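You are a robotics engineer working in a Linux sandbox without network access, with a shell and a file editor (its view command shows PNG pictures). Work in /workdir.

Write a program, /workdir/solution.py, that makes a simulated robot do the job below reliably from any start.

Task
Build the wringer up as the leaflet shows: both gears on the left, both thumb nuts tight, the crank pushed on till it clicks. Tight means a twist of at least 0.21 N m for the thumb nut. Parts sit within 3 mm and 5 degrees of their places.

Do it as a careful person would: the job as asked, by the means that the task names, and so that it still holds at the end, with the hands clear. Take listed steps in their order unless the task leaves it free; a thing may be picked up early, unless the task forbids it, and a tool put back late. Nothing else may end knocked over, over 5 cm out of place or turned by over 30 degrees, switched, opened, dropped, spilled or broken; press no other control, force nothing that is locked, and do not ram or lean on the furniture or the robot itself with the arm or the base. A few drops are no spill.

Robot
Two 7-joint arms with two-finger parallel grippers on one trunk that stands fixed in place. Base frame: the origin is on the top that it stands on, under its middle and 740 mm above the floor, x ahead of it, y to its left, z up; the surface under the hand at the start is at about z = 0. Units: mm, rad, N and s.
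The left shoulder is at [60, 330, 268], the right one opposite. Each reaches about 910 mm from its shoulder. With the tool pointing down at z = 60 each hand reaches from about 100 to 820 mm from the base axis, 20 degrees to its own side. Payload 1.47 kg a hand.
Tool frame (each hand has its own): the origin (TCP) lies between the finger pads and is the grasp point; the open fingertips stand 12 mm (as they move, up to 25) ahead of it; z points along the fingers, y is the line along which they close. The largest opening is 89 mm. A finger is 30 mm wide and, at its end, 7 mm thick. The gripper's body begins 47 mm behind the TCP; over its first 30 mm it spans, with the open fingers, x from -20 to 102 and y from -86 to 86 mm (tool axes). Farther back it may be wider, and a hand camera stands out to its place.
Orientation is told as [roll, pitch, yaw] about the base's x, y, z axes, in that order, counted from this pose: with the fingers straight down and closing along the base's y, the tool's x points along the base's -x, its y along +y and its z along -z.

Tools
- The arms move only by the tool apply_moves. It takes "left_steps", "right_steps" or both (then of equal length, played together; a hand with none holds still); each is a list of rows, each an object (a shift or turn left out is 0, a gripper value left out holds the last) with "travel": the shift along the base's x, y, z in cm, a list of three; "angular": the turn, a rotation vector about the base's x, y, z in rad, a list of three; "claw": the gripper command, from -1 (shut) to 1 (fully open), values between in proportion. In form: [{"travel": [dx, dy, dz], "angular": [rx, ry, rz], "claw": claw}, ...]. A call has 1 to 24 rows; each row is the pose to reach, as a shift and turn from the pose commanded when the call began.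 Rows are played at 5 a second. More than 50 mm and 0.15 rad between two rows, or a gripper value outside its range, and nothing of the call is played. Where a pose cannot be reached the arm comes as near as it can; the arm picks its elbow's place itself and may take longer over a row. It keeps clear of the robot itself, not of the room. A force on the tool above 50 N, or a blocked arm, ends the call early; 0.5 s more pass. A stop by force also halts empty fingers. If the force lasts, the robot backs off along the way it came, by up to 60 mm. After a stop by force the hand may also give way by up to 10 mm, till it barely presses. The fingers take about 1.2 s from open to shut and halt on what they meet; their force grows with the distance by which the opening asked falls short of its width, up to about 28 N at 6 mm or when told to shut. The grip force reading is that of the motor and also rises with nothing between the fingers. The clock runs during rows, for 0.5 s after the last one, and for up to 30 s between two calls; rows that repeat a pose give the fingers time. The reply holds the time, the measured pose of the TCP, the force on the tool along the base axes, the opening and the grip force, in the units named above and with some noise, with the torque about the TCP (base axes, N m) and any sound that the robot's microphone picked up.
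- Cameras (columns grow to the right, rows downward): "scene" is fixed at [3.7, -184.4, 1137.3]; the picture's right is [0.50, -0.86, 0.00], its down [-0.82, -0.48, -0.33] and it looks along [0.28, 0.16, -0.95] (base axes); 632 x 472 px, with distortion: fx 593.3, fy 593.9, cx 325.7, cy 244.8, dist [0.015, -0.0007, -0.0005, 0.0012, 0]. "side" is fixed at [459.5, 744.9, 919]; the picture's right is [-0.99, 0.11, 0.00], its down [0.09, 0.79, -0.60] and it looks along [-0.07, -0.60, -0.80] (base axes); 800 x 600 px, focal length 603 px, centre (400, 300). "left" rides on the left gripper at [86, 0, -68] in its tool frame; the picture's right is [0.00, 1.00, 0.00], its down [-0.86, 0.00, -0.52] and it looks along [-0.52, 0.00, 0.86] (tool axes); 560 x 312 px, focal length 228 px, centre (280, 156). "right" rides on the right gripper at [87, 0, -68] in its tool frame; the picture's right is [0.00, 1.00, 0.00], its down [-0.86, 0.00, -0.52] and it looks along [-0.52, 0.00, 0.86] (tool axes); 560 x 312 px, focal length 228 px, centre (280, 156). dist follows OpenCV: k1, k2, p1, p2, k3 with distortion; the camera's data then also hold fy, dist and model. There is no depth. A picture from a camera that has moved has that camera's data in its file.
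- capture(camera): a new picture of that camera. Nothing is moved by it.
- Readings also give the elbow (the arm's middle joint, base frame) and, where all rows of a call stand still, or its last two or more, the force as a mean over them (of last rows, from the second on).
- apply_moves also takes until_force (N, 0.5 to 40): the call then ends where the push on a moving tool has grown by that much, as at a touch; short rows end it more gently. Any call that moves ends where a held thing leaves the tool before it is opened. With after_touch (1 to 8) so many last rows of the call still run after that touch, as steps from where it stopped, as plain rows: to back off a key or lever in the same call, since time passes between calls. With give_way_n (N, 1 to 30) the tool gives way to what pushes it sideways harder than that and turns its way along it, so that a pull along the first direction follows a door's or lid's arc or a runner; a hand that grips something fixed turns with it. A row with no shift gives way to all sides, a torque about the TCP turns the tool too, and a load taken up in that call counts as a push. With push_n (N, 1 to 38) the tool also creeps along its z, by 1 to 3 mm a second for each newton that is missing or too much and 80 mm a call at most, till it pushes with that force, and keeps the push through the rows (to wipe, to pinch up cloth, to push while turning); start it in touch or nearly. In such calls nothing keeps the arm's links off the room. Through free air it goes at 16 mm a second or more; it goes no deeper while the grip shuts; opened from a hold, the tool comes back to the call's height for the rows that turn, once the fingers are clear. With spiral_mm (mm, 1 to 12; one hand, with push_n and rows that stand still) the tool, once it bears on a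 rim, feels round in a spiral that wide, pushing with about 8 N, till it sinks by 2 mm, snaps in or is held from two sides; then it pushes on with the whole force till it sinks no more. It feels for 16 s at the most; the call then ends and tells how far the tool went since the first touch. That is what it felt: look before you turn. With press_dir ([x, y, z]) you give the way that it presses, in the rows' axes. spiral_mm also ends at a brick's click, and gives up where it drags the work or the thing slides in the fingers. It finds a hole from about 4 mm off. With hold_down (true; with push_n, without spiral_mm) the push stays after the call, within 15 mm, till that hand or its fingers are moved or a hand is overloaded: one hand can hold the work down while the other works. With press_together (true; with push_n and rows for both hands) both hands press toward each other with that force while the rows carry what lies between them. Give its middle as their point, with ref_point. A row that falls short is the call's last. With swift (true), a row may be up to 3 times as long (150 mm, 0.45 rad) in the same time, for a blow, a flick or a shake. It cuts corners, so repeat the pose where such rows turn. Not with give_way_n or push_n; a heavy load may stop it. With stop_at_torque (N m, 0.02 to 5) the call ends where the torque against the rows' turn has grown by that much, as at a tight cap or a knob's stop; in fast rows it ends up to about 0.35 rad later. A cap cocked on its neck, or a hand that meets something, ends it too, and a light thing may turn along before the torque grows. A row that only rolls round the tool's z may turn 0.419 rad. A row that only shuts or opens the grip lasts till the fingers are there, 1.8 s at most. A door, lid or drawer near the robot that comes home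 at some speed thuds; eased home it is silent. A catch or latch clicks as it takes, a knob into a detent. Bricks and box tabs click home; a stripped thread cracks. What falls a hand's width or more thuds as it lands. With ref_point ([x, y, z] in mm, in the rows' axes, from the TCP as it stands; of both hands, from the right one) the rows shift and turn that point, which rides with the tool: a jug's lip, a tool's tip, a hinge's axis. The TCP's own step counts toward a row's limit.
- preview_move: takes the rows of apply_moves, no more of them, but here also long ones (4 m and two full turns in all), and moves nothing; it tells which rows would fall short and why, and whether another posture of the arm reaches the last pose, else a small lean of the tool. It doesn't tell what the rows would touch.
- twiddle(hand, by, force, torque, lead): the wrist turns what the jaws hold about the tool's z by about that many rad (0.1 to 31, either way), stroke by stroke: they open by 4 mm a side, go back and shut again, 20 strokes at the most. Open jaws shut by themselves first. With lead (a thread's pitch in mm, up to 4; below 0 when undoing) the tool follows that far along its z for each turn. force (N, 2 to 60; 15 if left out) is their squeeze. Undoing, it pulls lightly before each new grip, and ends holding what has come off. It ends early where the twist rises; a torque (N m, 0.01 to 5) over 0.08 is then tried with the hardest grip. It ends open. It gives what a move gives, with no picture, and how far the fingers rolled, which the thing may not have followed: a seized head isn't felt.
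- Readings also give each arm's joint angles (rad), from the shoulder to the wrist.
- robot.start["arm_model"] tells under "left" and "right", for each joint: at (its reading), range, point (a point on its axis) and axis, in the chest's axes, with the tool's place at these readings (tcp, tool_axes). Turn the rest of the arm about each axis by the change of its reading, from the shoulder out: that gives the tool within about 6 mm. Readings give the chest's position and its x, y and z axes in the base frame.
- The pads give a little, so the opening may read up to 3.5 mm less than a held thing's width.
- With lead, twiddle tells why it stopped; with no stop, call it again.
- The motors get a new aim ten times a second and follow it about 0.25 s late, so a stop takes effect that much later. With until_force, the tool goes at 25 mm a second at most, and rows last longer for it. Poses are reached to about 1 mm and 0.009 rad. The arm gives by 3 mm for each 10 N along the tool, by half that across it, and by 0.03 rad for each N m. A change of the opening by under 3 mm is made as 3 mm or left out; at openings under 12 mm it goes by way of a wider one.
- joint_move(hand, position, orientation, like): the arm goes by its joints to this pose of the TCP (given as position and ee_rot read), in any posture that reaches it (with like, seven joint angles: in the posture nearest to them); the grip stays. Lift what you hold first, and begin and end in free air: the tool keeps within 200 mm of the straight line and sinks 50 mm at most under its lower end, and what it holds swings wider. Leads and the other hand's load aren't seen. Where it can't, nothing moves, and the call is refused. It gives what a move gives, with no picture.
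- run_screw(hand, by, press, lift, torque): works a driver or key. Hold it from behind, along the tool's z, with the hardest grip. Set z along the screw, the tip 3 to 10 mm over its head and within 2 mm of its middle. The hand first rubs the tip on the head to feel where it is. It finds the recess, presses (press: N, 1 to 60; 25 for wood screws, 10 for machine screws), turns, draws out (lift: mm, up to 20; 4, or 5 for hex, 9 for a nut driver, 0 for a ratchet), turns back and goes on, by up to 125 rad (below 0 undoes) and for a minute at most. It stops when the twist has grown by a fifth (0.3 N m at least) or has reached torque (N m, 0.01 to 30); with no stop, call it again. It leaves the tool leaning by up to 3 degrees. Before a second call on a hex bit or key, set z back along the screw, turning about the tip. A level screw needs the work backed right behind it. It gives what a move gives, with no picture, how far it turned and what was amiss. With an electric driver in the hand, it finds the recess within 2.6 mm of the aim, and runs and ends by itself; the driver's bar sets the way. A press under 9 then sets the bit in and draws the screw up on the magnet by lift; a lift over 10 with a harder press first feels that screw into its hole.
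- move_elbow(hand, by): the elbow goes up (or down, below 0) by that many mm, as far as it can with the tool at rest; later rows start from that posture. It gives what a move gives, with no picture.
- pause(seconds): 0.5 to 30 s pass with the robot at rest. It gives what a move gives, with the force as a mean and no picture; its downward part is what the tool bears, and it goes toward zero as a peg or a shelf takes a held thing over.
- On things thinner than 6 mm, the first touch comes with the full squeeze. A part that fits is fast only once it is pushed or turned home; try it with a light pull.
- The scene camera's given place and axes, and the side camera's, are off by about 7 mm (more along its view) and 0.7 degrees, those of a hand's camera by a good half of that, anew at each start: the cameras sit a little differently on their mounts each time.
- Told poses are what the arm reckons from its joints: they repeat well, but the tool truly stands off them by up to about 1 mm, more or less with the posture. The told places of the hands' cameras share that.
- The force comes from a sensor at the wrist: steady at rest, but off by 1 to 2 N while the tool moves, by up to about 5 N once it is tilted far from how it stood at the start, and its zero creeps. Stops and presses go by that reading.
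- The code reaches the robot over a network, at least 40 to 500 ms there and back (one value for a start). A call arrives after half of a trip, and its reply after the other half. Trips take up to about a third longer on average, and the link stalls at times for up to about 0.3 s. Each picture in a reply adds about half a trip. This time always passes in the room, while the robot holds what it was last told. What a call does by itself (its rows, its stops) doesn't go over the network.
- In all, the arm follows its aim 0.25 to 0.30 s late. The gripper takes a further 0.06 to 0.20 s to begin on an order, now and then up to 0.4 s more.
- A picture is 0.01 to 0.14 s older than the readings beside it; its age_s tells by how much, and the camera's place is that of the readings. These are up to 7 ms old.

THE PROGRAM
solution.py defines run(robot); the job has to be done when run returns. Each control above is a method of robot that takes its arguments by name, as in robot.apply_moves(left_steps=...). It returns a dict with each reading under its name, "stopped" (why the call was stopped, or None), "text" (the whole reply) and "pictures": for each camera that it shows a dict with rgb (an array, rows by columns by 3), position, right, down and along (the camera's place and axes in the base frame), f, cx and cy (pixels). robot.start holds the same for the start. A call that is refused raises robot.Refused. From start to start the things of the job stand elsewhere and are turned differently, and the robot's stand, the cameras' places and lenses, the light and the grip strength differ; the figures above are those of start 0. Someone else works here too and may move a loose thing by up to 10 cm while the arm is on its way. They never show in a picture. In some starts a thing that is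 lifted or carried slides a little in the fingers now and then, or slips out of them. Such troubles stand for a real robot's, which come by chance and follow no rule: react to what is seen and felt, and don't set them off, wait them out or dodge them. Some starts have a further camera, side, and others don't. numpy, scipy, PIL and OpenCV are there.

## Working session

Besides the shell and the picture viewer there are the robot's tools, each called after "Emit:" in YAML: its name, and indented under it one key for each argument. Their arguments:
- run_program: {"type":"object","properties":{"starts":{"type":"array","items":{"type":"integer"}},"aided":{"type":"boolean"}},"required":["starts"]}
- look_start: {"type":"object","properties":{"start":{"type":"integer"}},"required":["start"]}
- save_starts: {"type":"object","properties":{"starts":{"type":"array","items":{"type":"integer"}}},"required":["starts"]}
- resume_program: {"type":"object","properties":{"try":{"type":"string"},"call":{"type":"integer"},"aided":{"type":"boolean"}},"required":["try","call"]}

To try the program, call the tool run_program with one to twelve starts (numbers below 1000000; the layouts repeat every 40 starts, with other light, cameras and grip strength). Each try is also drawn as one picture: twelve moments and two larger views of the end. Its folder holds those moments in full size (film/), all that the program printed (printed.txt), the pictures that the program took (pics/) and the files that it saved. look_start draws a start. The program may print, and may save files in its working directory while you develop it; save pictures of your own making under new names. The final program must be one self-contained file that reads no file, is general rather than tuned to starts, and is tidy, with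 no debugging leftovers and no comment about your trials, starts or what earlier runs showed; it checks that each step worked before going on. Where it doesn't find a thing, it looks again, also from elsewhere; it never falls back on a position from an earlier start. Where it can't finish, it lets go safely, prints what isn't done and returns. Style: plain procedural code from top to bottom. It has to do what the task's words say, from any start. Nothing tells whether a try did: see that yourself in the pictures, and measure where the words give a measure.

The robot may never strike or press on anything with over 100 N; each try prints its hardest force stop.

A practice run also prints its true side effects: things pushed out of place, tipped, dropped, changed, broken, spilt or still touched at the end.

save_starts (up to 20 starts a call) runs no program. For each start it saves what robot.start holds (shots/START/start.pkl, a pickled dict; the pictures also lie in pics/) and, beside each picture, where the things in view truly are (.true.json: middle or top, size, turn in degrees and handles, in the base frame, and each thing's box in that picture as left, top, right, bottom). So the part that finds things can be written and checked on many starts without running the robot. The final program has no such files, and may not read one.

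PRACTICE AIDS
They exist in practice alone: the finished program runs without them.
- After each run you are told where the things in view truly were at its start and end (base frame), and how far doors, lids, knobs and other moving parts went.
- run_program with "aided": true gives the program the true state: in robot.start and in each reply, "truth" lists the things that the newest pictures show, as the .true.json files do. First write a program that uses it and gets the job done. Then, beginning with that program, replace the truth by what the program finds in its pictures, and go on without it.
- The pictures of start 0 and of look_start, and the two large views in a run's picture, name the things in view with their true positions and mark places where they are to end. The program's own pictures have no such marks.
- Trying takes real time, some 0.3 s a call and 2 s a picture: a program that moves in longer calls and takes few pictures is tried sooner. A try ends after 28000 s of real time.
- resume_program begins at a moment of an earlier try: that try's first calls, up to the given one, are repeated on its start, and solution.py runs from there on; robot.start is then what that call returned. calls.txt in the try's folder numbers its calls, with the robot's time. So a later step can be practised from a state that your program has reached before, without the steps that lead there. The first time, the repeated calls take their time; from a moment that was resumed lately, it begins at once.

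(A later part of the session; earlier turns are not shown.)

```bash
cd /workdir; ls; ls runs | tail -30; wc -l src/*.py; cat src/00_head.py src/10_geom.py
```

```text
__pycache__
armfit.py
build.sh
c1.py
cal.pkl
carve.py
carve2.py
colstat.py
dev.py
drop.py
e.py
ed.py
exp.py
frameP.pkl
fv.py
grid.py
hist.py
kin0.py
leaf.py
lg.sh
lib.py
log.txt
maps.py
meas.py
mframe.py
mparts.py
o1.txt
o2.txt
pics
rp.py
runs
shots
show.py
solution.py
src
src_bak1
start0
stats.py
t_bound.py
t_cal.py
t_cal2.py
t_close.py
t_cr2.py
t_crank.py
t_crop.py
t_det.py
t_drop.py
t_fail.py
t_lost.py
t_map.py
t_meas.py
t_ortho.py
t_plan.py
t_plan0.py
t_route.py
t_view.py
t_x.py
tri.py
v
vox.pkl
x1.py
x2.py
x3.py
x4.py
x5.py
x6.py
x_arm.py
xlib.py
017_start43
017_start45
017_start46
017_start50
017_start53
018_start41
018_start42
018_start44
018_start47
018_start48
018_start49
019_start43
020_start101
020_start102
020_start103
020_start104
020_start106
020_start108
021_start51
021_start54
021_start55
021_start57
021_start58
021_start59
021_start65
021_start69
021_start71
021_start72
021_start73
021_start76
   44 src/00_head.py
  202 src/10_geom.py
  157 src/20_parts.py
  289 src/30_arm.py
  144 src/35_move.py
  336 src/40_see.py
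  268 src/45_map.py
  238 src/50_hold.py
  273 src/60_fit.py
   53 src/70_run.py
 2004 total
"""Builds the bench wringer in the order of its leaflet.

The hand cameras find the frame and the parts and fit solid models to their edges. One hand carries
each part to just above its place, both cameras measure it there against the frame, and it goes in
under a force guard. Lengths are in mm, poses are 4 x 4 matrices in the base frame.
"""
import contextlib
import functools
import itertools
from types import SimpleNamespace as Record

import cv2
import numpy as np
from scipy.ndimage import map_coordinates
from scipy.sparse.csgraph import shortest_path
from scipy.spatial.transform import Rotation

HANDS = ("left", "right")
OTHER = {"left": "right", "right": "left"}
X, Y, Z = np.eye(3)
FINGERS_DOWN = np.diag([-1.0, 1.0, -1.0])
WIDE_OPEN = 89.0
EDGE_STEP = 1.2
MAP_CELL = 2.5
WORK_SPAN = 570
BOTH = (1, -1)
PAIRS = list(itertools.product(BOTH, BOTH))
HOLE, STEEL, DARK, GREEN, BRASS, BLUE, RED, ORANGE, TAN, CREAM, WHITE = range(11)

world = Record()


class Setback(Exception):
    """A move or a step did not work out."""


class Loss(Setback):
    """A part is nowhere to be seen."""


class Refusal(Setback):
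    """The robot declined a call, and nothing moved."""


# ---------------------------------------------------------------- poses and solids

def pose(position=(0, 0, 0), rotation=np.eye(3)):
    matrix = np.eye(4)
    matrix[:3, :3], matrix[:3, 3] = rotation, position
    return matrix


def shift(x=0, y=0, z=0):
    return pose((x, y, z))


def turn(axis, degrees):
    return pose(rotation=Rotation.from_rotvec(np.radians(degrees) * np.asarray(axis, float)).as_matrix())


def unit(vectors):
    vectors = np.asarray(vectors, float)
    return vectors / np.maximum(np.linalg.norm(vectors, axis=-1, keepdims=True), 1e-9)


def invert(matrix):
    return pose(-matrix[:3, 3] @ matrix[:3, :3], matrix[:3, :3].T)


def carry(matrix, points):
    return points @ matrix[:3, :3].T + matrix[:3, 3]


def nudge(matrix, change):
    """The pose after a shift and a turn in its own axes."""
    return matrix @ pose(change[:3], Rotation.from_rotvec(change[3:]).as_matrix())


def difference(start, end):
    """The shift and the rotation vector, in base axes, from one pose to another."""
    return end[:3, 3] - start[:3, 3], Rotation.from_matrix(end[:3, :3] @ start[:3, :3].T).as_rotvec()


def apart(first, second):
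    return float(np.linalg.norm(first[:3, 3] - second[:3, 3]))


def blend(start, end, share):
    travel, spin = difference(start, end)
    return pose(start[:3, 3] + share * travel, Rotation.from_rotvec(share * spin).as_matrix() @ start[:3, :3])


def squared_up(columns):
    left, _, right = np.linalg.svd(np.column_stack(columns))
    return left @ right


def box(x0, x1, y0, y1, z0, z1, tint):
    low, high = np.array([x0, y0, z0], float), np.array([x1, y1, z1], float)
    return [*(low + high) / 2, *np.abs(high - low) / 2, -1, tint]


def rod(axis, a, b, radius, start, end, tint):
    """A cylinder along axis 0, 1 or 2; a and b are its other two coordinates."""
    return [*np.insert([float(a), b], axis, (start + end) / 2),
            *np.insert([float(radius), radius], axis, abs(end - start) / 2), axis, tint]


def solid(pieces):
    rows = np.array(pieces, float)
    centre, half, axis = rows[:, :3], rows[:, 3:6], rows[:, 6].astype(int)
    return Record(centre=centre, half=half, axis=axis, tint=rows[:, 7].astype(int),
                  round=(axis[:, None] >= 0) & (axis[:, None] != np.arange(3)),
                  low=(centre - half).min(0), high=(centre + half).max(0), balls=None, creases=None, hulls=None)


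def distance(shape, points):
    """Signed distance of points from a solid, in the solid's own axes."""
    offset = np.abs(points[:, None] - shape.centre)
    radial = np.sqrt((offset ** 2 * shape.round).sum(2, keepdims=True))
    over = np.where(shape.round, radial, offset) - shape.half
    outside = (np.maximum(over, 0) ** 2 * np.where(shape.round, 0.5, 1)).sum(2)
    return (np.sqrt(outside) + np.minimum(over.max(2), 0)).min(1)


def crossing(start, ray):
    """Where rays enter and leave the cube of half side one."""
    near, far = (-1 - start) / ray, (1 - start) / ray
    return np.maximum(np.minimum(near, far).max(-1), 0), np.minimum(np.maximum(near, far).min(-1), 1)


def blocked(shape, eye, points, grow=-0.2):
    """Which points the solid hides from the eye."""
    ray, size = eye - points + 1e-9, (shape.high - shape.low) / 2 + grow
    hit = np.less(*crossing((points - (shape.high + shape.low) / 2) / size, ray / size))
    half = np.maximum(shape.half + grow, 0.01)
    start, ray = (points[hit, None] - shape.centre) / half, ray[hit, None] / half
    enter, leave = crossing(start, ray)
    a, b = (ray * ray * shape.round).sum(2) + 1e-12, (ray * start * shape.round).sum(2)
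    gap = b * b - a * ((start * start * shape.round).sum(2) - 1)
    root = np.sqrt(np.maximum(gap, 0))
    hit[hit] = ((gap > 0) & (np.maximum(enter, (-b - root) / a) < np.minimum(leave, (-b + root) / a))).any(1)
    return hit


def balls(shape):
    """Rows of x, y, z and radius that fill a solid."""
    if shape.balls is None:
        rows = []
        for centre, half, curved, tint in zip(shape.centre, shape.half, shape.round, shape.tint):
            radius = half.min()
            if tint != HOLE:
                counts = np.ceil(2 * (half - radius) / max(1.4 * radius, 7)).astype(int) + 1
                grid = np.array(list(itertools.product(
                    *(np.linspace(radius - h, h - radius, n) for h, n in zip(half, counts)))))
                reach = np.linalg.norm(grid * curved, axis=1, keepdims=True)
                grid = np.where(curved, grid * np.minimum(1, (half - radius) / np.maximum(reach, 1e-6)), grid)
                rows += [[*(centre + point), radius] for point in grid]
        shape.balls = np.array(rows)
    return shape.balls


def coarse(rows, cell=28):
    """Fewer and larger balls that enclose these."""
    cells = np.unique(np.round(rows[:, :3] / cell), axis=0, return_inverse=True)[1].ravel()
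    merged = []
    for group in (rows[cells == index] for index in range(cells.max() + 1)):
        centre = np.average(group[:, :3], 0, group[:, 3] ** 3)
        merged.append([*centre, (np.linalg.norm(group[:, :3] - centre, axis=1) + group[:, 3]).max()])
    return np.array(merged)


def hulls(shape):
    """For each piece, 24 points that span it."""
    if shape.hulls is None:
        ring = np.radians(np.arange(24) // 2 * 30)
        drum = np.column_stack([np.tile(BOTH, 12), np.cos(ring), np.sin(ring)])
        cube = np.array(list(itertools.product(BOTH, repeat=3)) * 3)
        shape.hulls = np.array([centre + half * (cube if axis < 0 else np.roll(drum, axis, 1))
                                for centre, half, axis in zip(shape.centre, shape.half, shape.axis)])
    return shape.hulls


def spaced(half):
    count = max(int(2 * half / EDGE_STEP), 1)
    return ((np.arange(count) + 0.5) / count * 2 - 1)[:, None] * half


def edge_rows(points, along, outward, tint):
    return np.column_stack([points, *np.broadcast_arrays(along, outward, points)[:2], np.full(len(points), tint)])


def creases(shape):
    """Rows of point, direction, outward direction and tint along the solid's sharp edges."""
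    if shape.creases is None:
        rows = []
        for centre, half, axis, tint in zip(shape.centre, shape.half, shape.axis, shape.tint):
            lines = []
            for index in range(3):
                along, first, second = np.roll(np.eye(3), -index, 0)
                if axis < 0:
                    lines += [(centre + spaced(half[index]) * along + (a * first + b * second) * half,
                               along, a * first, b * second) for a, b in PAIRS]
                elif axis == index:
                    angles = spaced(np.pi * (half @ first)) / (half @ first)
                    radial = np.cos(angles) * first + np.sin(angles) * second
                    lines += [(centre + (radial + end * along) * half, np.cross(along, radial), radial, end * along)
                              for end in BOTH]
            for points, along, first, second in lines:
                sharp = sum(distance(shape, points + 0.08 * (a * first + b * second)) < 0 for a, b in PAIRS) == 1
                outward, shade = (-first, shape.tint[0]) if tint == HOLE else (unit(first + second), tint)
                rows.append(edge_rows(points, along, outward, shade)[sharp])
        shape.creases = np.vstack(rows)
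    return shape.creases


def limbs(shape, eye):
    """The same rows along the lines where round pieces turn away from the eye."""
    rows = [np.zeros((0, 10))]
    for centre, half, axis, tint in zip(shape.centre, shape.half, shape.axis, shape.tint):
        along, first, second = np.roll(np.eye(3), -axis, 0)
        a, b = (eye - centre) @ first, (eye - centre) @ second
        if axis >= 0 and tint != HOLE and np.hypot(a, b) > 1.05 * (half @ first):
            for angle in np.arctan2(b, a) + np.array(BOTH) * np.arccos((half @ first) / np.hypot(a, b)):
                radial = np.cos(angle) * first + np.sin(angle) * second
                rows.append(edge_rows(centre + spaced(half[axis]) * along + radial * half, along, radial, tint))
    return np.vstack(rows)


def corners(shape):
    return np.array(list(itertools.product(*zip(shape.low, shape.high))))


def farthest(shape, first, second):
    """How far a solid's corners move at the most from one pose to another."""
    return np.linalg.norm(carry(first - second, corners(shape)), axis=1).max()


def lowest(thing):
    return carry(thing.pose, hulls(thing.shape))[..., 2].min()


def middle(thing):
    return carry(thing.pose, (thing.shape.low + thing.shape.high) / 2)
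```

```bash
cd /workdir; cat src/20_parts.py src/30_arm.py
```

```text
# ---------------------------------------------------------------- the things of the job

HALF_TURNS = [turn(Z, 0), turn(Z, 180)]
ROLLS = [turn(Y, angle) for angle in (0, 12, -12, 22, -22, 35, -35, 48, -48)]
ALL_TURNS = [turn(Z, angle) for angle in range(0, 360, 30)]


def fingertip(width):
    """How far the fingertips stand ahead of the TCP at this opening."""
    return np.sqrt(55 ** 2 - (width / 2 - 9) ** 2) - 30


@functools.cache
def gripper(width, camera=True):
    tip, pad = fingertip(width), width / 2
    swing = np.arcsin((pad - 9) / 55) + 0.42
    pieces = []
    for side in BOTH:
        root, joint = np.array([pad + 11, tip - 45]), np.array([pad + 26, tip - 61])
        knuckle = np.array([35 + 51 * np.sin(swing), -91 + 51 * np.cos(swing)])
        pieces += [box(-15.5, 15.5, side * pad, side * (pad + 7.5), tip - 39, tip, DARK),
                   box(-8.5, 8.5, side * (pad + 4), side * (pad + 13.5), tip - 45, tip - 10, DARK),
                   rod(0, side * root[0], root[1], 6.5, -13, 13, DARK)]
        pieces += [rod(0, side * y, z, 8, -8, 8, DARK)
                   for y, z in ((root + joint) / 2, joint, (joint + knuckle) / 2, knuckle)]
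    pieces += [box(-21, 21, -52, 52, -59, -47, WHITE), box(-27, 27, -54, 54, -107, -53, WHITE),
               box(-38, 38, -50, 50, -165, -89, WHITE), box(-62, -32, -20, 20, -125, -83, DARK)]
    if camera:
        pieces += [box(72, 108, -16, 16, -100, -63, DARK), box(36, 80, -10, 10, -132, -95, DARK)]
    return solid(pieces)


def grasp(tips, closing, approach, width):
    """A way to hold a part: the tool's pose in the part's axes, with the fingertips' middle at tips."""
    closing, approach = unit(closing), unit(approach)
    axes = np.column_stack([np.cross(closing, approach), closing, approach])
    return Record(pose=pose(np.asarray(tips) - approach * fingertip(width), axes), width=width)


def from_above(height, width, raised):
    """Grasps across y with the fingertips at a height: upright, and leaning with the tips raised by so much."""
    return [grasp((0, 0, height + raised * abs(side)), Y, 0.36 * side * X - Z, width) for side in (0, *BOTH)]


def along_y(x, z, width, *offsets):
    """Pinches across x, in the middle of a long part and so far to either side of it."""
    return [((x, y, z), X, width) for y in (0, *offsets, *(-offset for offset in offsets))]


def channel(height):
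    """The four flanges by which a fork or a block rides on the posts."""
    return [box(a * 11, a * 18, b * 8, b * 11.5, 0, height, BRASS) for a, b in PAIRS]


def roller(tint, shaft_end):
    return [rod(1, 0, 0, 18, -95, 95, tint), rod(1, 0, 0, 6, -shaft_end, 125, STEEL),
            rod(1, 0, 0, 18.5, 124, 134, STEEL)]


def kind(name, tint, pieces, grasps=(), count=1, rests=(), twins=HALF_TURNS[:1], turns=360, rack=0,
         pinches=(), ready=-Z):
    """A kind of thing, in the axes that it has in the wringer.

    grasps are those that can fit it; rests are the directions that can point down when it lies,
    from the usual one on, and ready is the one that it is fitted from; twins are the turns that leave it as it is; turns is
    the range in degrees over which it looks different; rack is the height of its rack; pinches are
    the middle, the direction and the width of each pair of faces that the pads can hold.
    """
    return Record(name=name, tint=tint, shape=solid(pieces), grasps=list(grasps), count=count,
                  rests=[unit(down) for down in rests or [-Z]], twins=twins, turns=turns, rack=rack,
                  pinches=list(pinches), ready=ready)


FRAME = kind("frame", GREEN, [box(-62, 62, -126, 126, 0, 10, GREEN)] + [
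    piece for s in BOTH for piece in (
        box(-27, 27, s * 103, s * 117, 9, 76, GREEN), box(-25, 25, s * 91.5, s * 95.5, 9, 15, GREEN),
        box(s * 43.5, s * 47.5, -60, 60, 9, 15, GREEN), rod(2, 20, s * 110, 4, 159, 182, STEEL),
        rod(2, -20, s * 110, 4, 159, 173, STEEL))] + [
    piece for a, s in PAIRS for piece in (
        box(a * 13, a * 27, s * 103, s * 117, 75, 160, GREEN), box(a * 26, a * 76, s * 103, s * 117, 74, 88, GREEN),
        rod(2, a * 58, s * 110, 3, 87, 100, STEEL))])
LEAFLET = kind("leaflet", WHITE, [box(0, 3, -210, 210, 0, 299, WHITE)], rests=[(0.47, 0, -0.883)])
LEAFLET_STAND = solid([box(-4, 170, -213, 213, -4, 303, WHITE)])
CRADLE = solid([box(-27, 27, s * 52, s * 68, -30, 0, DARK) for s in BOTH] + [box(-37, 37, -70, 70, -30, -25, DARK)])
RACK = solid([box(-36, 36, s * 58, s * 76, -12, -0.5, DARK) for s in BOTH] + [box(-36, 36, -70, 70, -12, -8, DARK)])

PAN = kind("drip pan", WHITE,
           [box(-41, 41, -89, 89, 0, 2.5, WHITE)] + [box(s * 39, s * 42, -90, 90, 0, 20, WHITE) for s in BOTH]
           + [box(-42, 42, s * 87, s * 90, 0, 20, WHITE) for s in BOTH],
           [grasp((40.5, -12 * s, 7.5), s * X, -Z, 3) for s in BOTH], twins=HALF_TURNS, turns=180,
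           pinches=[pinch for s in BOTH for pinch in (*along_y(s * 40.5, 13, 3, 55), ((0, s * 88.5, 13), Y, 3))])
FORK = kind("bearing fork", BRASS,
            [box(-12, 12, -11.5, 11.5, 0, 6, BRASS)] + [box(s * 7, s * 12, -11.5, 11.5, 0, 50, BRASS) for s in BOTH]
            + channel(50), from_above(39.5, 23, 1), count=2, rests=[-Z, X, Y, Z], twins=HALF_TURNS,
            turns=180, pinches=[((0, 0, 25), Y, 23), ((0, 0, 25), X, 36), ((0, 0, 25), Z, 50)])
ROLLER_GRASPS = [grasp((0, -10 * s, -8), s * X, -Z, 36) for s in BOTH]
DRIVEN = kind("driven roller", ORANGE, roller(ORANGE, 143), ROLLER_GRASPS, twins=ROLLS, rack=12,
              pinches=along_y(0, 0, 36, 55))
TOP = kind("top roller", CREAM, roller(CREAM, 126), ROLLER_GRASPS, twins=ROLLS, rack=12,
           pinches=along_y(0, 0, 36, 55))
BLOCK = kind("pressure block", BRASS,
             [box(-12, 12, -11.5, 11.5, 0, 12, BRASS), rod(2, 0, 0, 4, 11, 22, STEEL)] + channel(12),
             from_above(6, 23, 1.5), count=2, rests=[-Z, X, Y, (0, 4, 3), (5, 0, 7)], twins=HALF_TURNS, turns=180,
             pinches=[((0, 0, 7), Y, 23), ((0, 0, 7), X, 36)])
SPRING = kind("pressure spring", BLUE, [rod(2, 0, 0, 7.9, 1.8, 16.2, BLUE), rod(2, 0, 0, 6.2, 0, 18, BLUE)],
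              from_above(10.5, 16.5, 0), count=2, rests=[-Z, X], twins=ALL_TURNS, turns=0,
              pinches=[((0, 0, 9), Y, 16.5), ((0, 0, 9), Z, 18)])
BAR = kind("top bar", RED,
           [box(-28, 28, -122, 122, 0, 10, RED)] + [rod(2, a * 20, s * 110, 5, -0.12, 10.12, HOLE) for a, s in PAIRS],
           [grasp((0, 0, 0), s * X, -Z, 56) for s in BOTH], turns=180, rack=12,
           pinches=along_y(0, 5, 56, 50, 95))
NUT = kind("thumb nut", BRASS, [rod(2, 0, 0, 13.7, 0, 13, BRASS), rod(2, 0, 0, 4, -0.12, 13.12, HOLE)],
           [grasp((0, 0, 3), Y, -Z, 27)], count=2, rests=[-Z, X], twins=ALL_TURNS, turns=0,
           pinches=[((0, 0, 6.5), Y, 27), ((0, 0, 6.5), Z, 13)])
BOARD = kind("feed board", TAN,
             [box(-21, 21, -122, 122, 0, 8, TAN)] + [rod(2, 0, s * 110, 4, -0.12, 8.12, HOLE) for s in BOTH],
             [grasp((0, y, 2 - y / 30), s * X, -y / 150 * Y - Z, 42) for s in BOTH for y in (0, 30)],
             count=2, rests=[-Z, (1, 0, -1.8), (-1, 0, -1.8)], turns=180, rack=12, pinches=along_y(0, 4, 42, 50, 100))
CRANK = kind("crank", RED,
             [rod(1, 0, 0, 12, -20.5, 0, RED), rod(1, 0, 0, 9.3, -23, -19.5, RED),
              box(-7.3, 7.3, -18.8, -5.8, -69, 0, RED), rod(1, 0, -69, 11.5, -19.5, -2, RED),
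              rod(1, 0, -69, 9.3, -45, -19, DARK), rod(1, 0, -69, 11.2, -67, -44, DARK),
              rod(1, 0, -69, 7, -69.5, -66, DARK)],
             [grasp((0, -1 - 15.5 * np.sin(lean) - 3, -4 * np.sin(lean)), X, (0, np.cos(lean), -np.sin(lean)), 24)
              for lean in (0.2, 0.35, 0.5)],
             rests=[X, -X, Y], ready=Y, pinches=[((0, -55, -69), Z, 23), ((0, -11, 0), X, 24)])
FAMILIES = [BOARD], [BAR], [DRIVEN], [TOP], [PAN], [CRANK], [FORK, BLOCK, NUT], [SPRING]
KINDS = sum(FAMILIES, [])


def step(name, kind, seat, clear, entry, way=Z, release=None, push=10, aside=0):
    """A step of the leaflet, in the frame's axes.

    The part is let go at release, which is its seat unless told. It comes there along the way, first
    stopping so many mm off to be clear of the frame, and again just before its entry. Where it could
    settle to either side, it is moved aside along x before it is let go.
    """
    return Record(name=name, kind=kind, seat=seat, release=seat if release is None else release, way=way,
                  stops=(clear, (clear + entry) / 2, entry, entry / 2, 0), push=push, aside=aside)


SIDES = (("left", 110), ("right", -110))
BOARD_LEAN = 24.5
STEPS = [
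    step("drip pan", PAN, shift(0, 0, 10), 205, 12),
    *(step(f"{side} bearing fork", FORK, shift(0, y, 76), 135, 90) for side, y in SIDES),
    step("driven roller", DRIVEN, shift(0, 0, 88), 135, 52, aside=-0.7),
    step("top roller", TOP, shift(0, 0, 124), 100, 16, aside=1.2),
    *(step(f"{side} pressure block", BLOCK, shift(0, y, 130), 73, 28, release=shift(0, y, 138), push=0, aside=-2)
      for side, y in SIDES),
    *(step(f"{side} spring", SPRING, shift(-1, y, 142), 70, 22, push=4) for side, y in SIDES),
    step("top bar", BAR, shift(0, 0, 160), 52, 28),
    *(step(f"{side} thumb nut", NUT, shift(20, y, 170), 32, 6, release=shift(20, y, 182), push=5) for side, y in SIDES),
    *(step(f"{side} feed board", BOARD, shift(s * 58, 0, 88), 65, 10, turn(Y, s * BOARD_LEAN)[:3, 2],
           shift(s * 58, 0, 100) @ turn(Y, s * BOARD_LEAN) @ shift(z=-3), 0)
      for side, s in (("near", -1), ("far", 1))),
    step("crank", CRANK, shift(0, -126.5, 88), 60, 16, -Y, shift(0, -134, 88))]
# ---------------------------------------------------------------- the arms and the room that they need

# Link, place from the shoulder with all joints at zero, and radius; the left arm is the mirror image.
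ARM_BALLS = np.array([
    (0, 0, 0, -290, 68), (0, 0, 0, -230, 47), (0, 0, 0, -190, 47), (0, 0, 0, -150, 47), (1, 0, 0, -100, 47),
    (1, 0, 5, -50, 51), (1, 0, 10, 0, 56), (2, 0, 68, 0, 57), (2, 0, 66, 55, 56), (2, 0, 55, 110, 55),
    (2, 0, 15, 155, 50), (2, 0, 0, 190, 48), (3, 5, 0, 225, 48), (3, 45, 10, 280, 55), (4, 52, -50, 293, 48),
    (4, 35, -52, 345, 46), (4, 0, -45, 395, 45), (4, -25, -5, 430, 47), (4, -25, 0, 465, 43),
    (5, -25, -20, 510, 32), (5, -25, -48, 550, 27), (5, -25, -48, 590, 28), (5, -25, -35, 635, 42),
    (6, -25, 20, 635, 45), (6, -65, 0, 632, 43), (6, -101, 0, 635, 45), (6, -101, 0, 675, 43),
    (6, -101, 0, 710, 41)])
ARM_LINKS = ARM_BALLS[:, 0]
MAST = solid([rod(2, 0, 0, 60, 0, 160, DARK), box(-90, 35, -45, 45, 150, 260, DARK)]
             + [rod(2, -25 - 0.25 * (z - 204), 0, 35, z - 40, z + 40, DARK) for z in range(280, 720, 80)]
             + [box(-250, 120, -260, 260, 760, 1200, DARK)])
CLUTTER = Record(shape=solid([box(-200, 1200, -1500, 1500, -50, 45, DARK)]), pose=np.eye(4))
# Balls on a gripper, in tool axes, that the robot keeps off the axes of its bases and of its mast.
GUARDS = np.array([(0, 20, -5, 101), (0, -20, -5, 101), (0, 64, -87, 80), (0, -64, -87, 80), (94, 0, -80, 84),
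                   (-28, 0, -86, 99)])
PARKED = np.array([1.3, -0.15, -1.9, 1.5, 0, 1.9, 0.7])
TRANSIT_GAP = 20
ARM_GAP = 25
WRIST_ROLL = 2.3


def model_arm(start, hand):
    model, chest = start["arm_model"][hand], np.array(start["chest position"])
    axes, points = unit(model["axis"]), np.array(model["point"]) + chest
    twists = np.zeros((7, 4, 4))
    twists[:, :3, :3] = [np.cross(np.eye(3), axis) for axis in axes]
    twists[:, :3, 3] = np.cross(points, axes)
    arm = Record(axes=axes, points=points, twists=twists, at=np.array(model["at"]), shoulder=points[1],
                 limits=np.array(model["range"]).T, tool=pose(model["tcp"] + chest, squared_up(model["tool_axes"])))
    arm.limits[:, 4] = -WRIST_ROLL, WRIST_ROLL
    places = ARM_BALLS[:, 1:4] * [1, -np.sign(arm.shoulder[1]), 1] + arm.shoulder
    upright = link_poses(arm, np.zeros((1, 7)))[0]
    arm.balls = np.array([[*carry(invert(upright[link]), place), 1] for link, place in zip(ARM_LINKS, places)])
    return arm


def link_poses(arm, joints):
    angles = (joints - arm.at)[:, :, None, None]
    steps = np.eye(4) + np.sin(angles) * arm.twists + (1 - np.cos(angles)) * (arm.twists @ arm.twists)
    links = np.tile(np.eye(4), (len(joints), 8, 1, 1))
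    for index in range(7):
        links[:, index + 1] = links[:, index] @ steps[:, index]
    return links


def tool_poses(arm, joints):
    return link_poses(arm, joints)[:, 7] @ arm.tool


def jacobians(arm, joints):
    links = link_poses(arm, joints)
    tools = links[:, 7] @ arm.tool
    axes = (links[:, :7, :3, :3] @ arm.axes[:, :, None])[..., 0]
    points = (links[:, :7, :3, :3] @ arm.points[:, :, None])[..., 0] + links[:, :7, :3, 3]
    return tools, np.concatenate([np.cross(axes, tools[:, None, :3, 3] - points) / 300, axes], 2)


def solve(arm, target, joints, rounds, wrap=False):
    """Moves each row of joints the shortest way to the tool pose; also tells which got there in good shape."""
    for _ in range(rounds):
        tools, columns = jacobians(arm, joints)
        error = np.hstack([(target[:3, 3] - tools[:, :3, 3]) / 300,
                           Rotation.from_matrix(target[:3, :3] @ tools[:, :3, :3].transpose(0, 2, 1)).as_rotvec()])
        square = columns.transpose(0, 2, 1) @ columns
        there = np.abs(error).max(1) < 1e-3
        if there.all():
            break
        step = (columns @ np.linalg.solve(square + 1e-3 * np.eye(6), error[..., None]))[..., 0]
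        joints = joints + step * np.minimum(1, 0.5 / np.maximum(np.abs(step).max(1, keepdims=True), 1e-9))
        if wrap:
            joints[:, ::2] = (joints[:, ::2] + np.pi) % (2 * np.pi) - np.pi
            joints[:, 1::2] = np.clip(joints[:, 1::2], *arm.limits[:, 1::2])
    inside = ((joints > arm.limits[0] + 0.07) & (joints < arm.limits[1] - 0.07)).all(1)
    return joints, there & inside & (np.linalg.eigvalsh(square)[:, 0] > 0.1 ** 2)


def joints_of(hand):
    return np.array(world.reading[hand + "_joint angles"])


def tool_of(hand):
    angles = Rotation.from_euler("xyz", world.reading[hand + "_ee_rot"])
    return pose(world.reading[hand + "_position"], angles.as_matrix() @ FINGERS_DOWN)


def opening_of(hand):
    return float(np.clip(world.reading[hand + "_gripper_width"], 0, WIDE_OPEN))


def hand_balls(width, load=None):
    """The balls of a gripper and of the part in it, in tool axes."""
    rows = balls(gripper(round(width)))
    if load is None:
        return rows
    held = balls(load.shape)
    return np.vstack([rows, np.column_stack([carry(load.grip, held[:, :3]), held[:, 3]])])


def placed_balls(hand, joints, rows):
    """The centres of an arm's balls, followed by those of its hand, for each row of joints; and their radii."""
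    arm = world.arms[hand]
    links = link_poses(arm, joints)
    tools = links[:, 7] @ arm.tool
    own = (links[:, ARM_LINKS] @ arm.balls[:, :, None])[..., :3, 0]
    carried = rows[:, :3] @ tools[:, :3, :3].transpose(0, 2, 1) + tools[:, None, :3, 3]
    return np.concatenate([own, carried], 1), np.concatenate([ARM_BALLS[:, 4], rows[:, 3]])


def obstacles(*without):
    lying = [part for part in world.parts if part.sure and part.hand is None]
    return world.fixtures + [part for part in lying if all(part is not other for other in without)]


def room(points, radii, things, gap=0.0):
    """How far each ball stays from the table and, beyond the gap, from the things."""
    flat, size = points.reshape(-1, 3), np.broadcast_to(radii, points.shape[:-1]).reshape(-1)
    free, size = flat[:, 2] - size, size + gap
    for thing in things:
        local = carry(invert(thing.pose), flat)
        near = np.maximum(thing.shape.low - local, local - thing.shape.high).max(1) - size < 20
        if near.any():
            free[near] = np.minimum(free[near], distance(thing.shape, local[near]) - size[near])
    return free.reshape(points.shape[:-1])


def between(points, radii, others, other_radii):
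    """The least gap between two sets of balls, for each row."""
    square = ((points ** 2).sum(-1)[..., None] + (others ** 2).sum(-1)[..., None, :]
              - 2 * points @ others.swapaxes(-1, -2))
    return (np.sqrt(np.maximum(square, 0)) - radii[:, None] - other_radii).min((-1, -2))


def hand_margins(rows):
    """The fingers may come very near to things; the rest of the hand keeps a little more."""
    return np.where((rows[:, 2] > -55) & (rows[:, 3] < 10), 0.4, 3.5)


def hand_fits(tools, rows, things, gap):
    points = np.array([carry(tool, rows[:, :3]) for tool in tools])
    return room(points, rows[:, 3] + hand_margins(rows), things, gap).min() >= 0


def claimed(hand, joints, rows):
    """The balls that the other arm has to stay out of; it may come nearest to the fixed base."""
    rows = coarse(rows)
    points, radii = placed_balls(hand, joints, rows)
    gaps = np.concatenate([np.minimum(4 + 10 * ARM_LINKS, ARM_GAP), np.full(len(rows), ARM_GAP - 6)])
    return points.reshape(-1, 3), np.tile(radii + gaps, len(joints))


def other_arm(hand):
    other = OTHER[hand]
    return claimed(other, joints_of(other)[None], hand_balls(opening_of(other), world.load[other]))


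def own_gap(points, radii):
    """How far the links of an arm stay from each other, for each row of placed balls."""
    links = np.pad(ARM_LINKS, (0, len(radii) - len(ARM_LINKS)), constant_values=7)
    pairs = (links >= 5, links <= 2), (links == 4, links <= 1), (links == 7, (links == 3) | (links == 4))
    return np.min([between(points[:, far], radii[far], points[:, near], radii[near]) for far, near in pairs], 0)


def from_columns(points):
    """The level distance of points from the nearest of the arms' bases and the mast."""
    axes = [(0, 0)] + [arm.shoulder[:2] for arm in world.arms.values()]
    return np.linalg.norm(points[..., None, :2] - axes, axis=-1).min(-1)


def column_gap(tools):
    points = GUARDS[:, :3] @ tools[:, :3, :3].transpose(0, 2, 1) + tools[:, None, :3, 3]
    beyond = points[..., 2] - np.clip(points[..., 2], 71, 277)
    return (np.hypot(from_columns(points), beyond) - GUARDS[:, 3]).min(1)


def slack(hand, joints, rows, things, gap, company=None):
    """How much room is left beyond what is needed, for each row of joints."""
    points, radii = placed_balls(hand, joints, rows)
    margins = np.concatenate([np.full(len(ARM_LINKS), 14), hand_margins(rows)])
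    moving = slice(np.count_nonzero(ARM_LINKS < 2), None)
    return np.min([room(points[:, moving], (radii + margins)[moving], things, gap).min(1),
                   own_gap(points, radii) - 6 - gap / 2,
                   column_gap(tool_poses(world.arms[hand], joints)) + 10 - gap,
                   between(points, radii, *(company or world.parking[OTHER[hand]].balls)) - gap / 4], 0)


def posture(hand, path, rows, things, gap, company=None, spare=0.0):
    """The most comfortable joints that take the tool along the poses of path, or None.

    spare is the turn in rad that the last joint has to have left to either side.
    """
    arm = world.arms[hand]
    wrist = path[-1][:3, 3] - 247 * path[-1][:3, 2] - arm.shoulder
    off_columns = column_gap(np.array(path)).min()
    if np.linalg.norm(wrist) > 725 or off_columns < -10 or not hand_fits(path, rows, things, gap):
        return None
    heading = np.arctan2(wrist[1], wrist[0]) * arm.axes[0, 2]
    seeds = np.array([(heading - 0.5 * swivel, -0.2, swivel, 1.9, roll, bend, spin)
                      for swivel in (0, 0.5, -0.5, 1.3, -1.3) for spin in (-2.1, 0, 2.1)
                      for roll, bend in ((0, 1.5), (1.6, 1.2), (-1.6, 1.2), (0, -0.8))])
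    joints, good = solve(arm, path[-1], seeds, 25, wrap=True)
    track = [joints[good & (np.abs(joints[:, 6]) < arm.limits[1, 6] - spare)]]
    for target in path[-2::-1]:
        if len(track[0]):
            joints, good = solve(arm, target, track[0], 8)
            good &= np.abs(joints - track[0]).max(1) < 0.9
            track = [step[good] for step in [joints] + track]
    track = np.stack(track, 1)
    cost = 0.5 * max(14 - off_columns, 0)
    for miss in world.misses:
        if miss.hand == hand and (np.abs(miss.path[-1] - path[-1]) < [0.2, 0.2, 0.2, 12]).all():
            track, cost = track[np.abs(track[:, 0] - miss.track[0]).max(1) > 0.25], cost + 4
    cost += (np.abs(track[:, -1]) @ [0.1, 0, 0.6, 0, 0.4, 0, 0.1]
             + 3 * np.maximum(0.35 - np.minimum(track - arm.limits[0], arm.limits[1] - track).min(1), 0).sum(1))
    cost += 0.15 * np.maximum(25 - own_gap(*placed_balls(hand, track[:, -1], rows)), 0) + 2 * (track[:, -1, 3] > 2.75)
    for index in np.argsort(cost)[:20]:
        if slack(hand, track[index], rows, things, gap, company).min() >= 0:
            return Record(hand=hand, path=path, track=track[index], cost=cost[index], rows=rows)
    return None


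def stride(changes):
    return np.linalg.norm(changes * [1, 1, 1, 1, 0.7, 0.7, 0.4], axis=-1)


def steady(tools, leash):
    """Which poses keep a load about upright and within a leash of the way between the first two."""
    places, tilts = tools[:, :3, 3], np.arccos(np.clip(-tools[:, 2, 2], -1, 1))
    offsets = (places - places[0])[:, :2]
    along = np.clip(offsets @ offsets[1] / (offsets[1] @ offsets[1] + 1), 0, 1)
    astray = np.maximum(np.linalg.norm(offsets - along[:, None] * offsets[1], axis=1), places[:, 2] - places[:2, 2].max())
    return (tilts < tilts[:2].max() + 0.4) & (astray < leash)


def route(hand, goal, longest, leash):
    """Postures from here to the goal with clear, straight joint moves between them, or None.

    longest limits the stride of the first move.
    """
    arm, start = world.arms[hand], joints_of(hand)
    rows, company = hand_balls(opening_of(hand), world.load[hand]), other_arm(hand)
    things = obstacles() + world.unknown + [CLUTTER]
    nodes = [start, goal]
    for end, height in itertools.product((start, goal), (70, 180, 300)):
        nodes.append(solve(arm, shift(z=height) @ tool_poses(arm, end[None])[0], end[None], 10)[0][0])
    shares = world.dice.uniform(-0.1, 1.1, (300, 7))
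    scatter = world.dice.normal(size=(300, 7)) * np.linspace(0.1, 0.9, 300)[:, None]
    nodes = np.clip(np.vstack([nodes, start + shares * (goal - start) + scatter]),
                    arm.limits[0] + 0.03, arm.limits[1] - 0.03)
    if world.load[hand]:
        nodes = nodes[steady(tool_poses(arm, nodes), leash)]
    free = np.concatenate([slack(hand, nodes[first:first + 30], rows, things, TRANSIT_GAP, company)
                           for first in range(0, len(nodes), 30)])
    keep = np.flatnonzero((free >= 0) | (np.arange(len(nodes)) < 2))[:70]
    nodes, free = nodes[keep], np.minimum(free[keep], 0)
    lengths = stride(nodes[:, None] - nodes) + 0.5
    lengths[0, stride(nodes - start) > longest] = np.inf

    @functools.cache
    def clear(first, second):
        sweep = np.abs(nodes[second] - nodes[first]) @ [600, 600, 500, 500, 300, 300, 130]
        share = np.linspace(0, 1, int(sweep / 25) + 3)
        joints = nodes[first] + share[:, None] * (nodes[second] - nodes[first])
        places = tool_poses(arm, joints)[:, :3, 3]
        if (np.linalg.norm(places - places[0] - share[:, None] * (places[-1] - places[0]), axis=1).max() > 170
                or places[:, 2].min() < min(places[0, 2], places[-1, 2]) - 35):
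            return False
        covered = np.linalg.norm(places[:, None] - places[[0, -1]], axis=2)
        allowed = np.minimum((free[[first, second]] - 2 + 0.15 * covered).min(1), 0)
        return all((slack(hand, joints[part::4], rows, things, TRANSIT_GAP, company) >= allowed[part::4]).all()
                   for part in range(min(4, len(joints))))

    for _ in range(500):
        before = shortest_path(lengths, indices=0, return_predecessors=True)[1]
        if before[1] < 0:
            return None
        chain = [1]
        while chain[0]:
            chain.insert(0, before[chain[0]])
        closed = next((leg for leg in itertools.pairwise(chain) if not clear(*sorted(leg))), None)
        if closed is None:
            return nodes[chain[1:]]
        lengths[closed] = lengths[closed[::-1]] = np.inf
    return None
```

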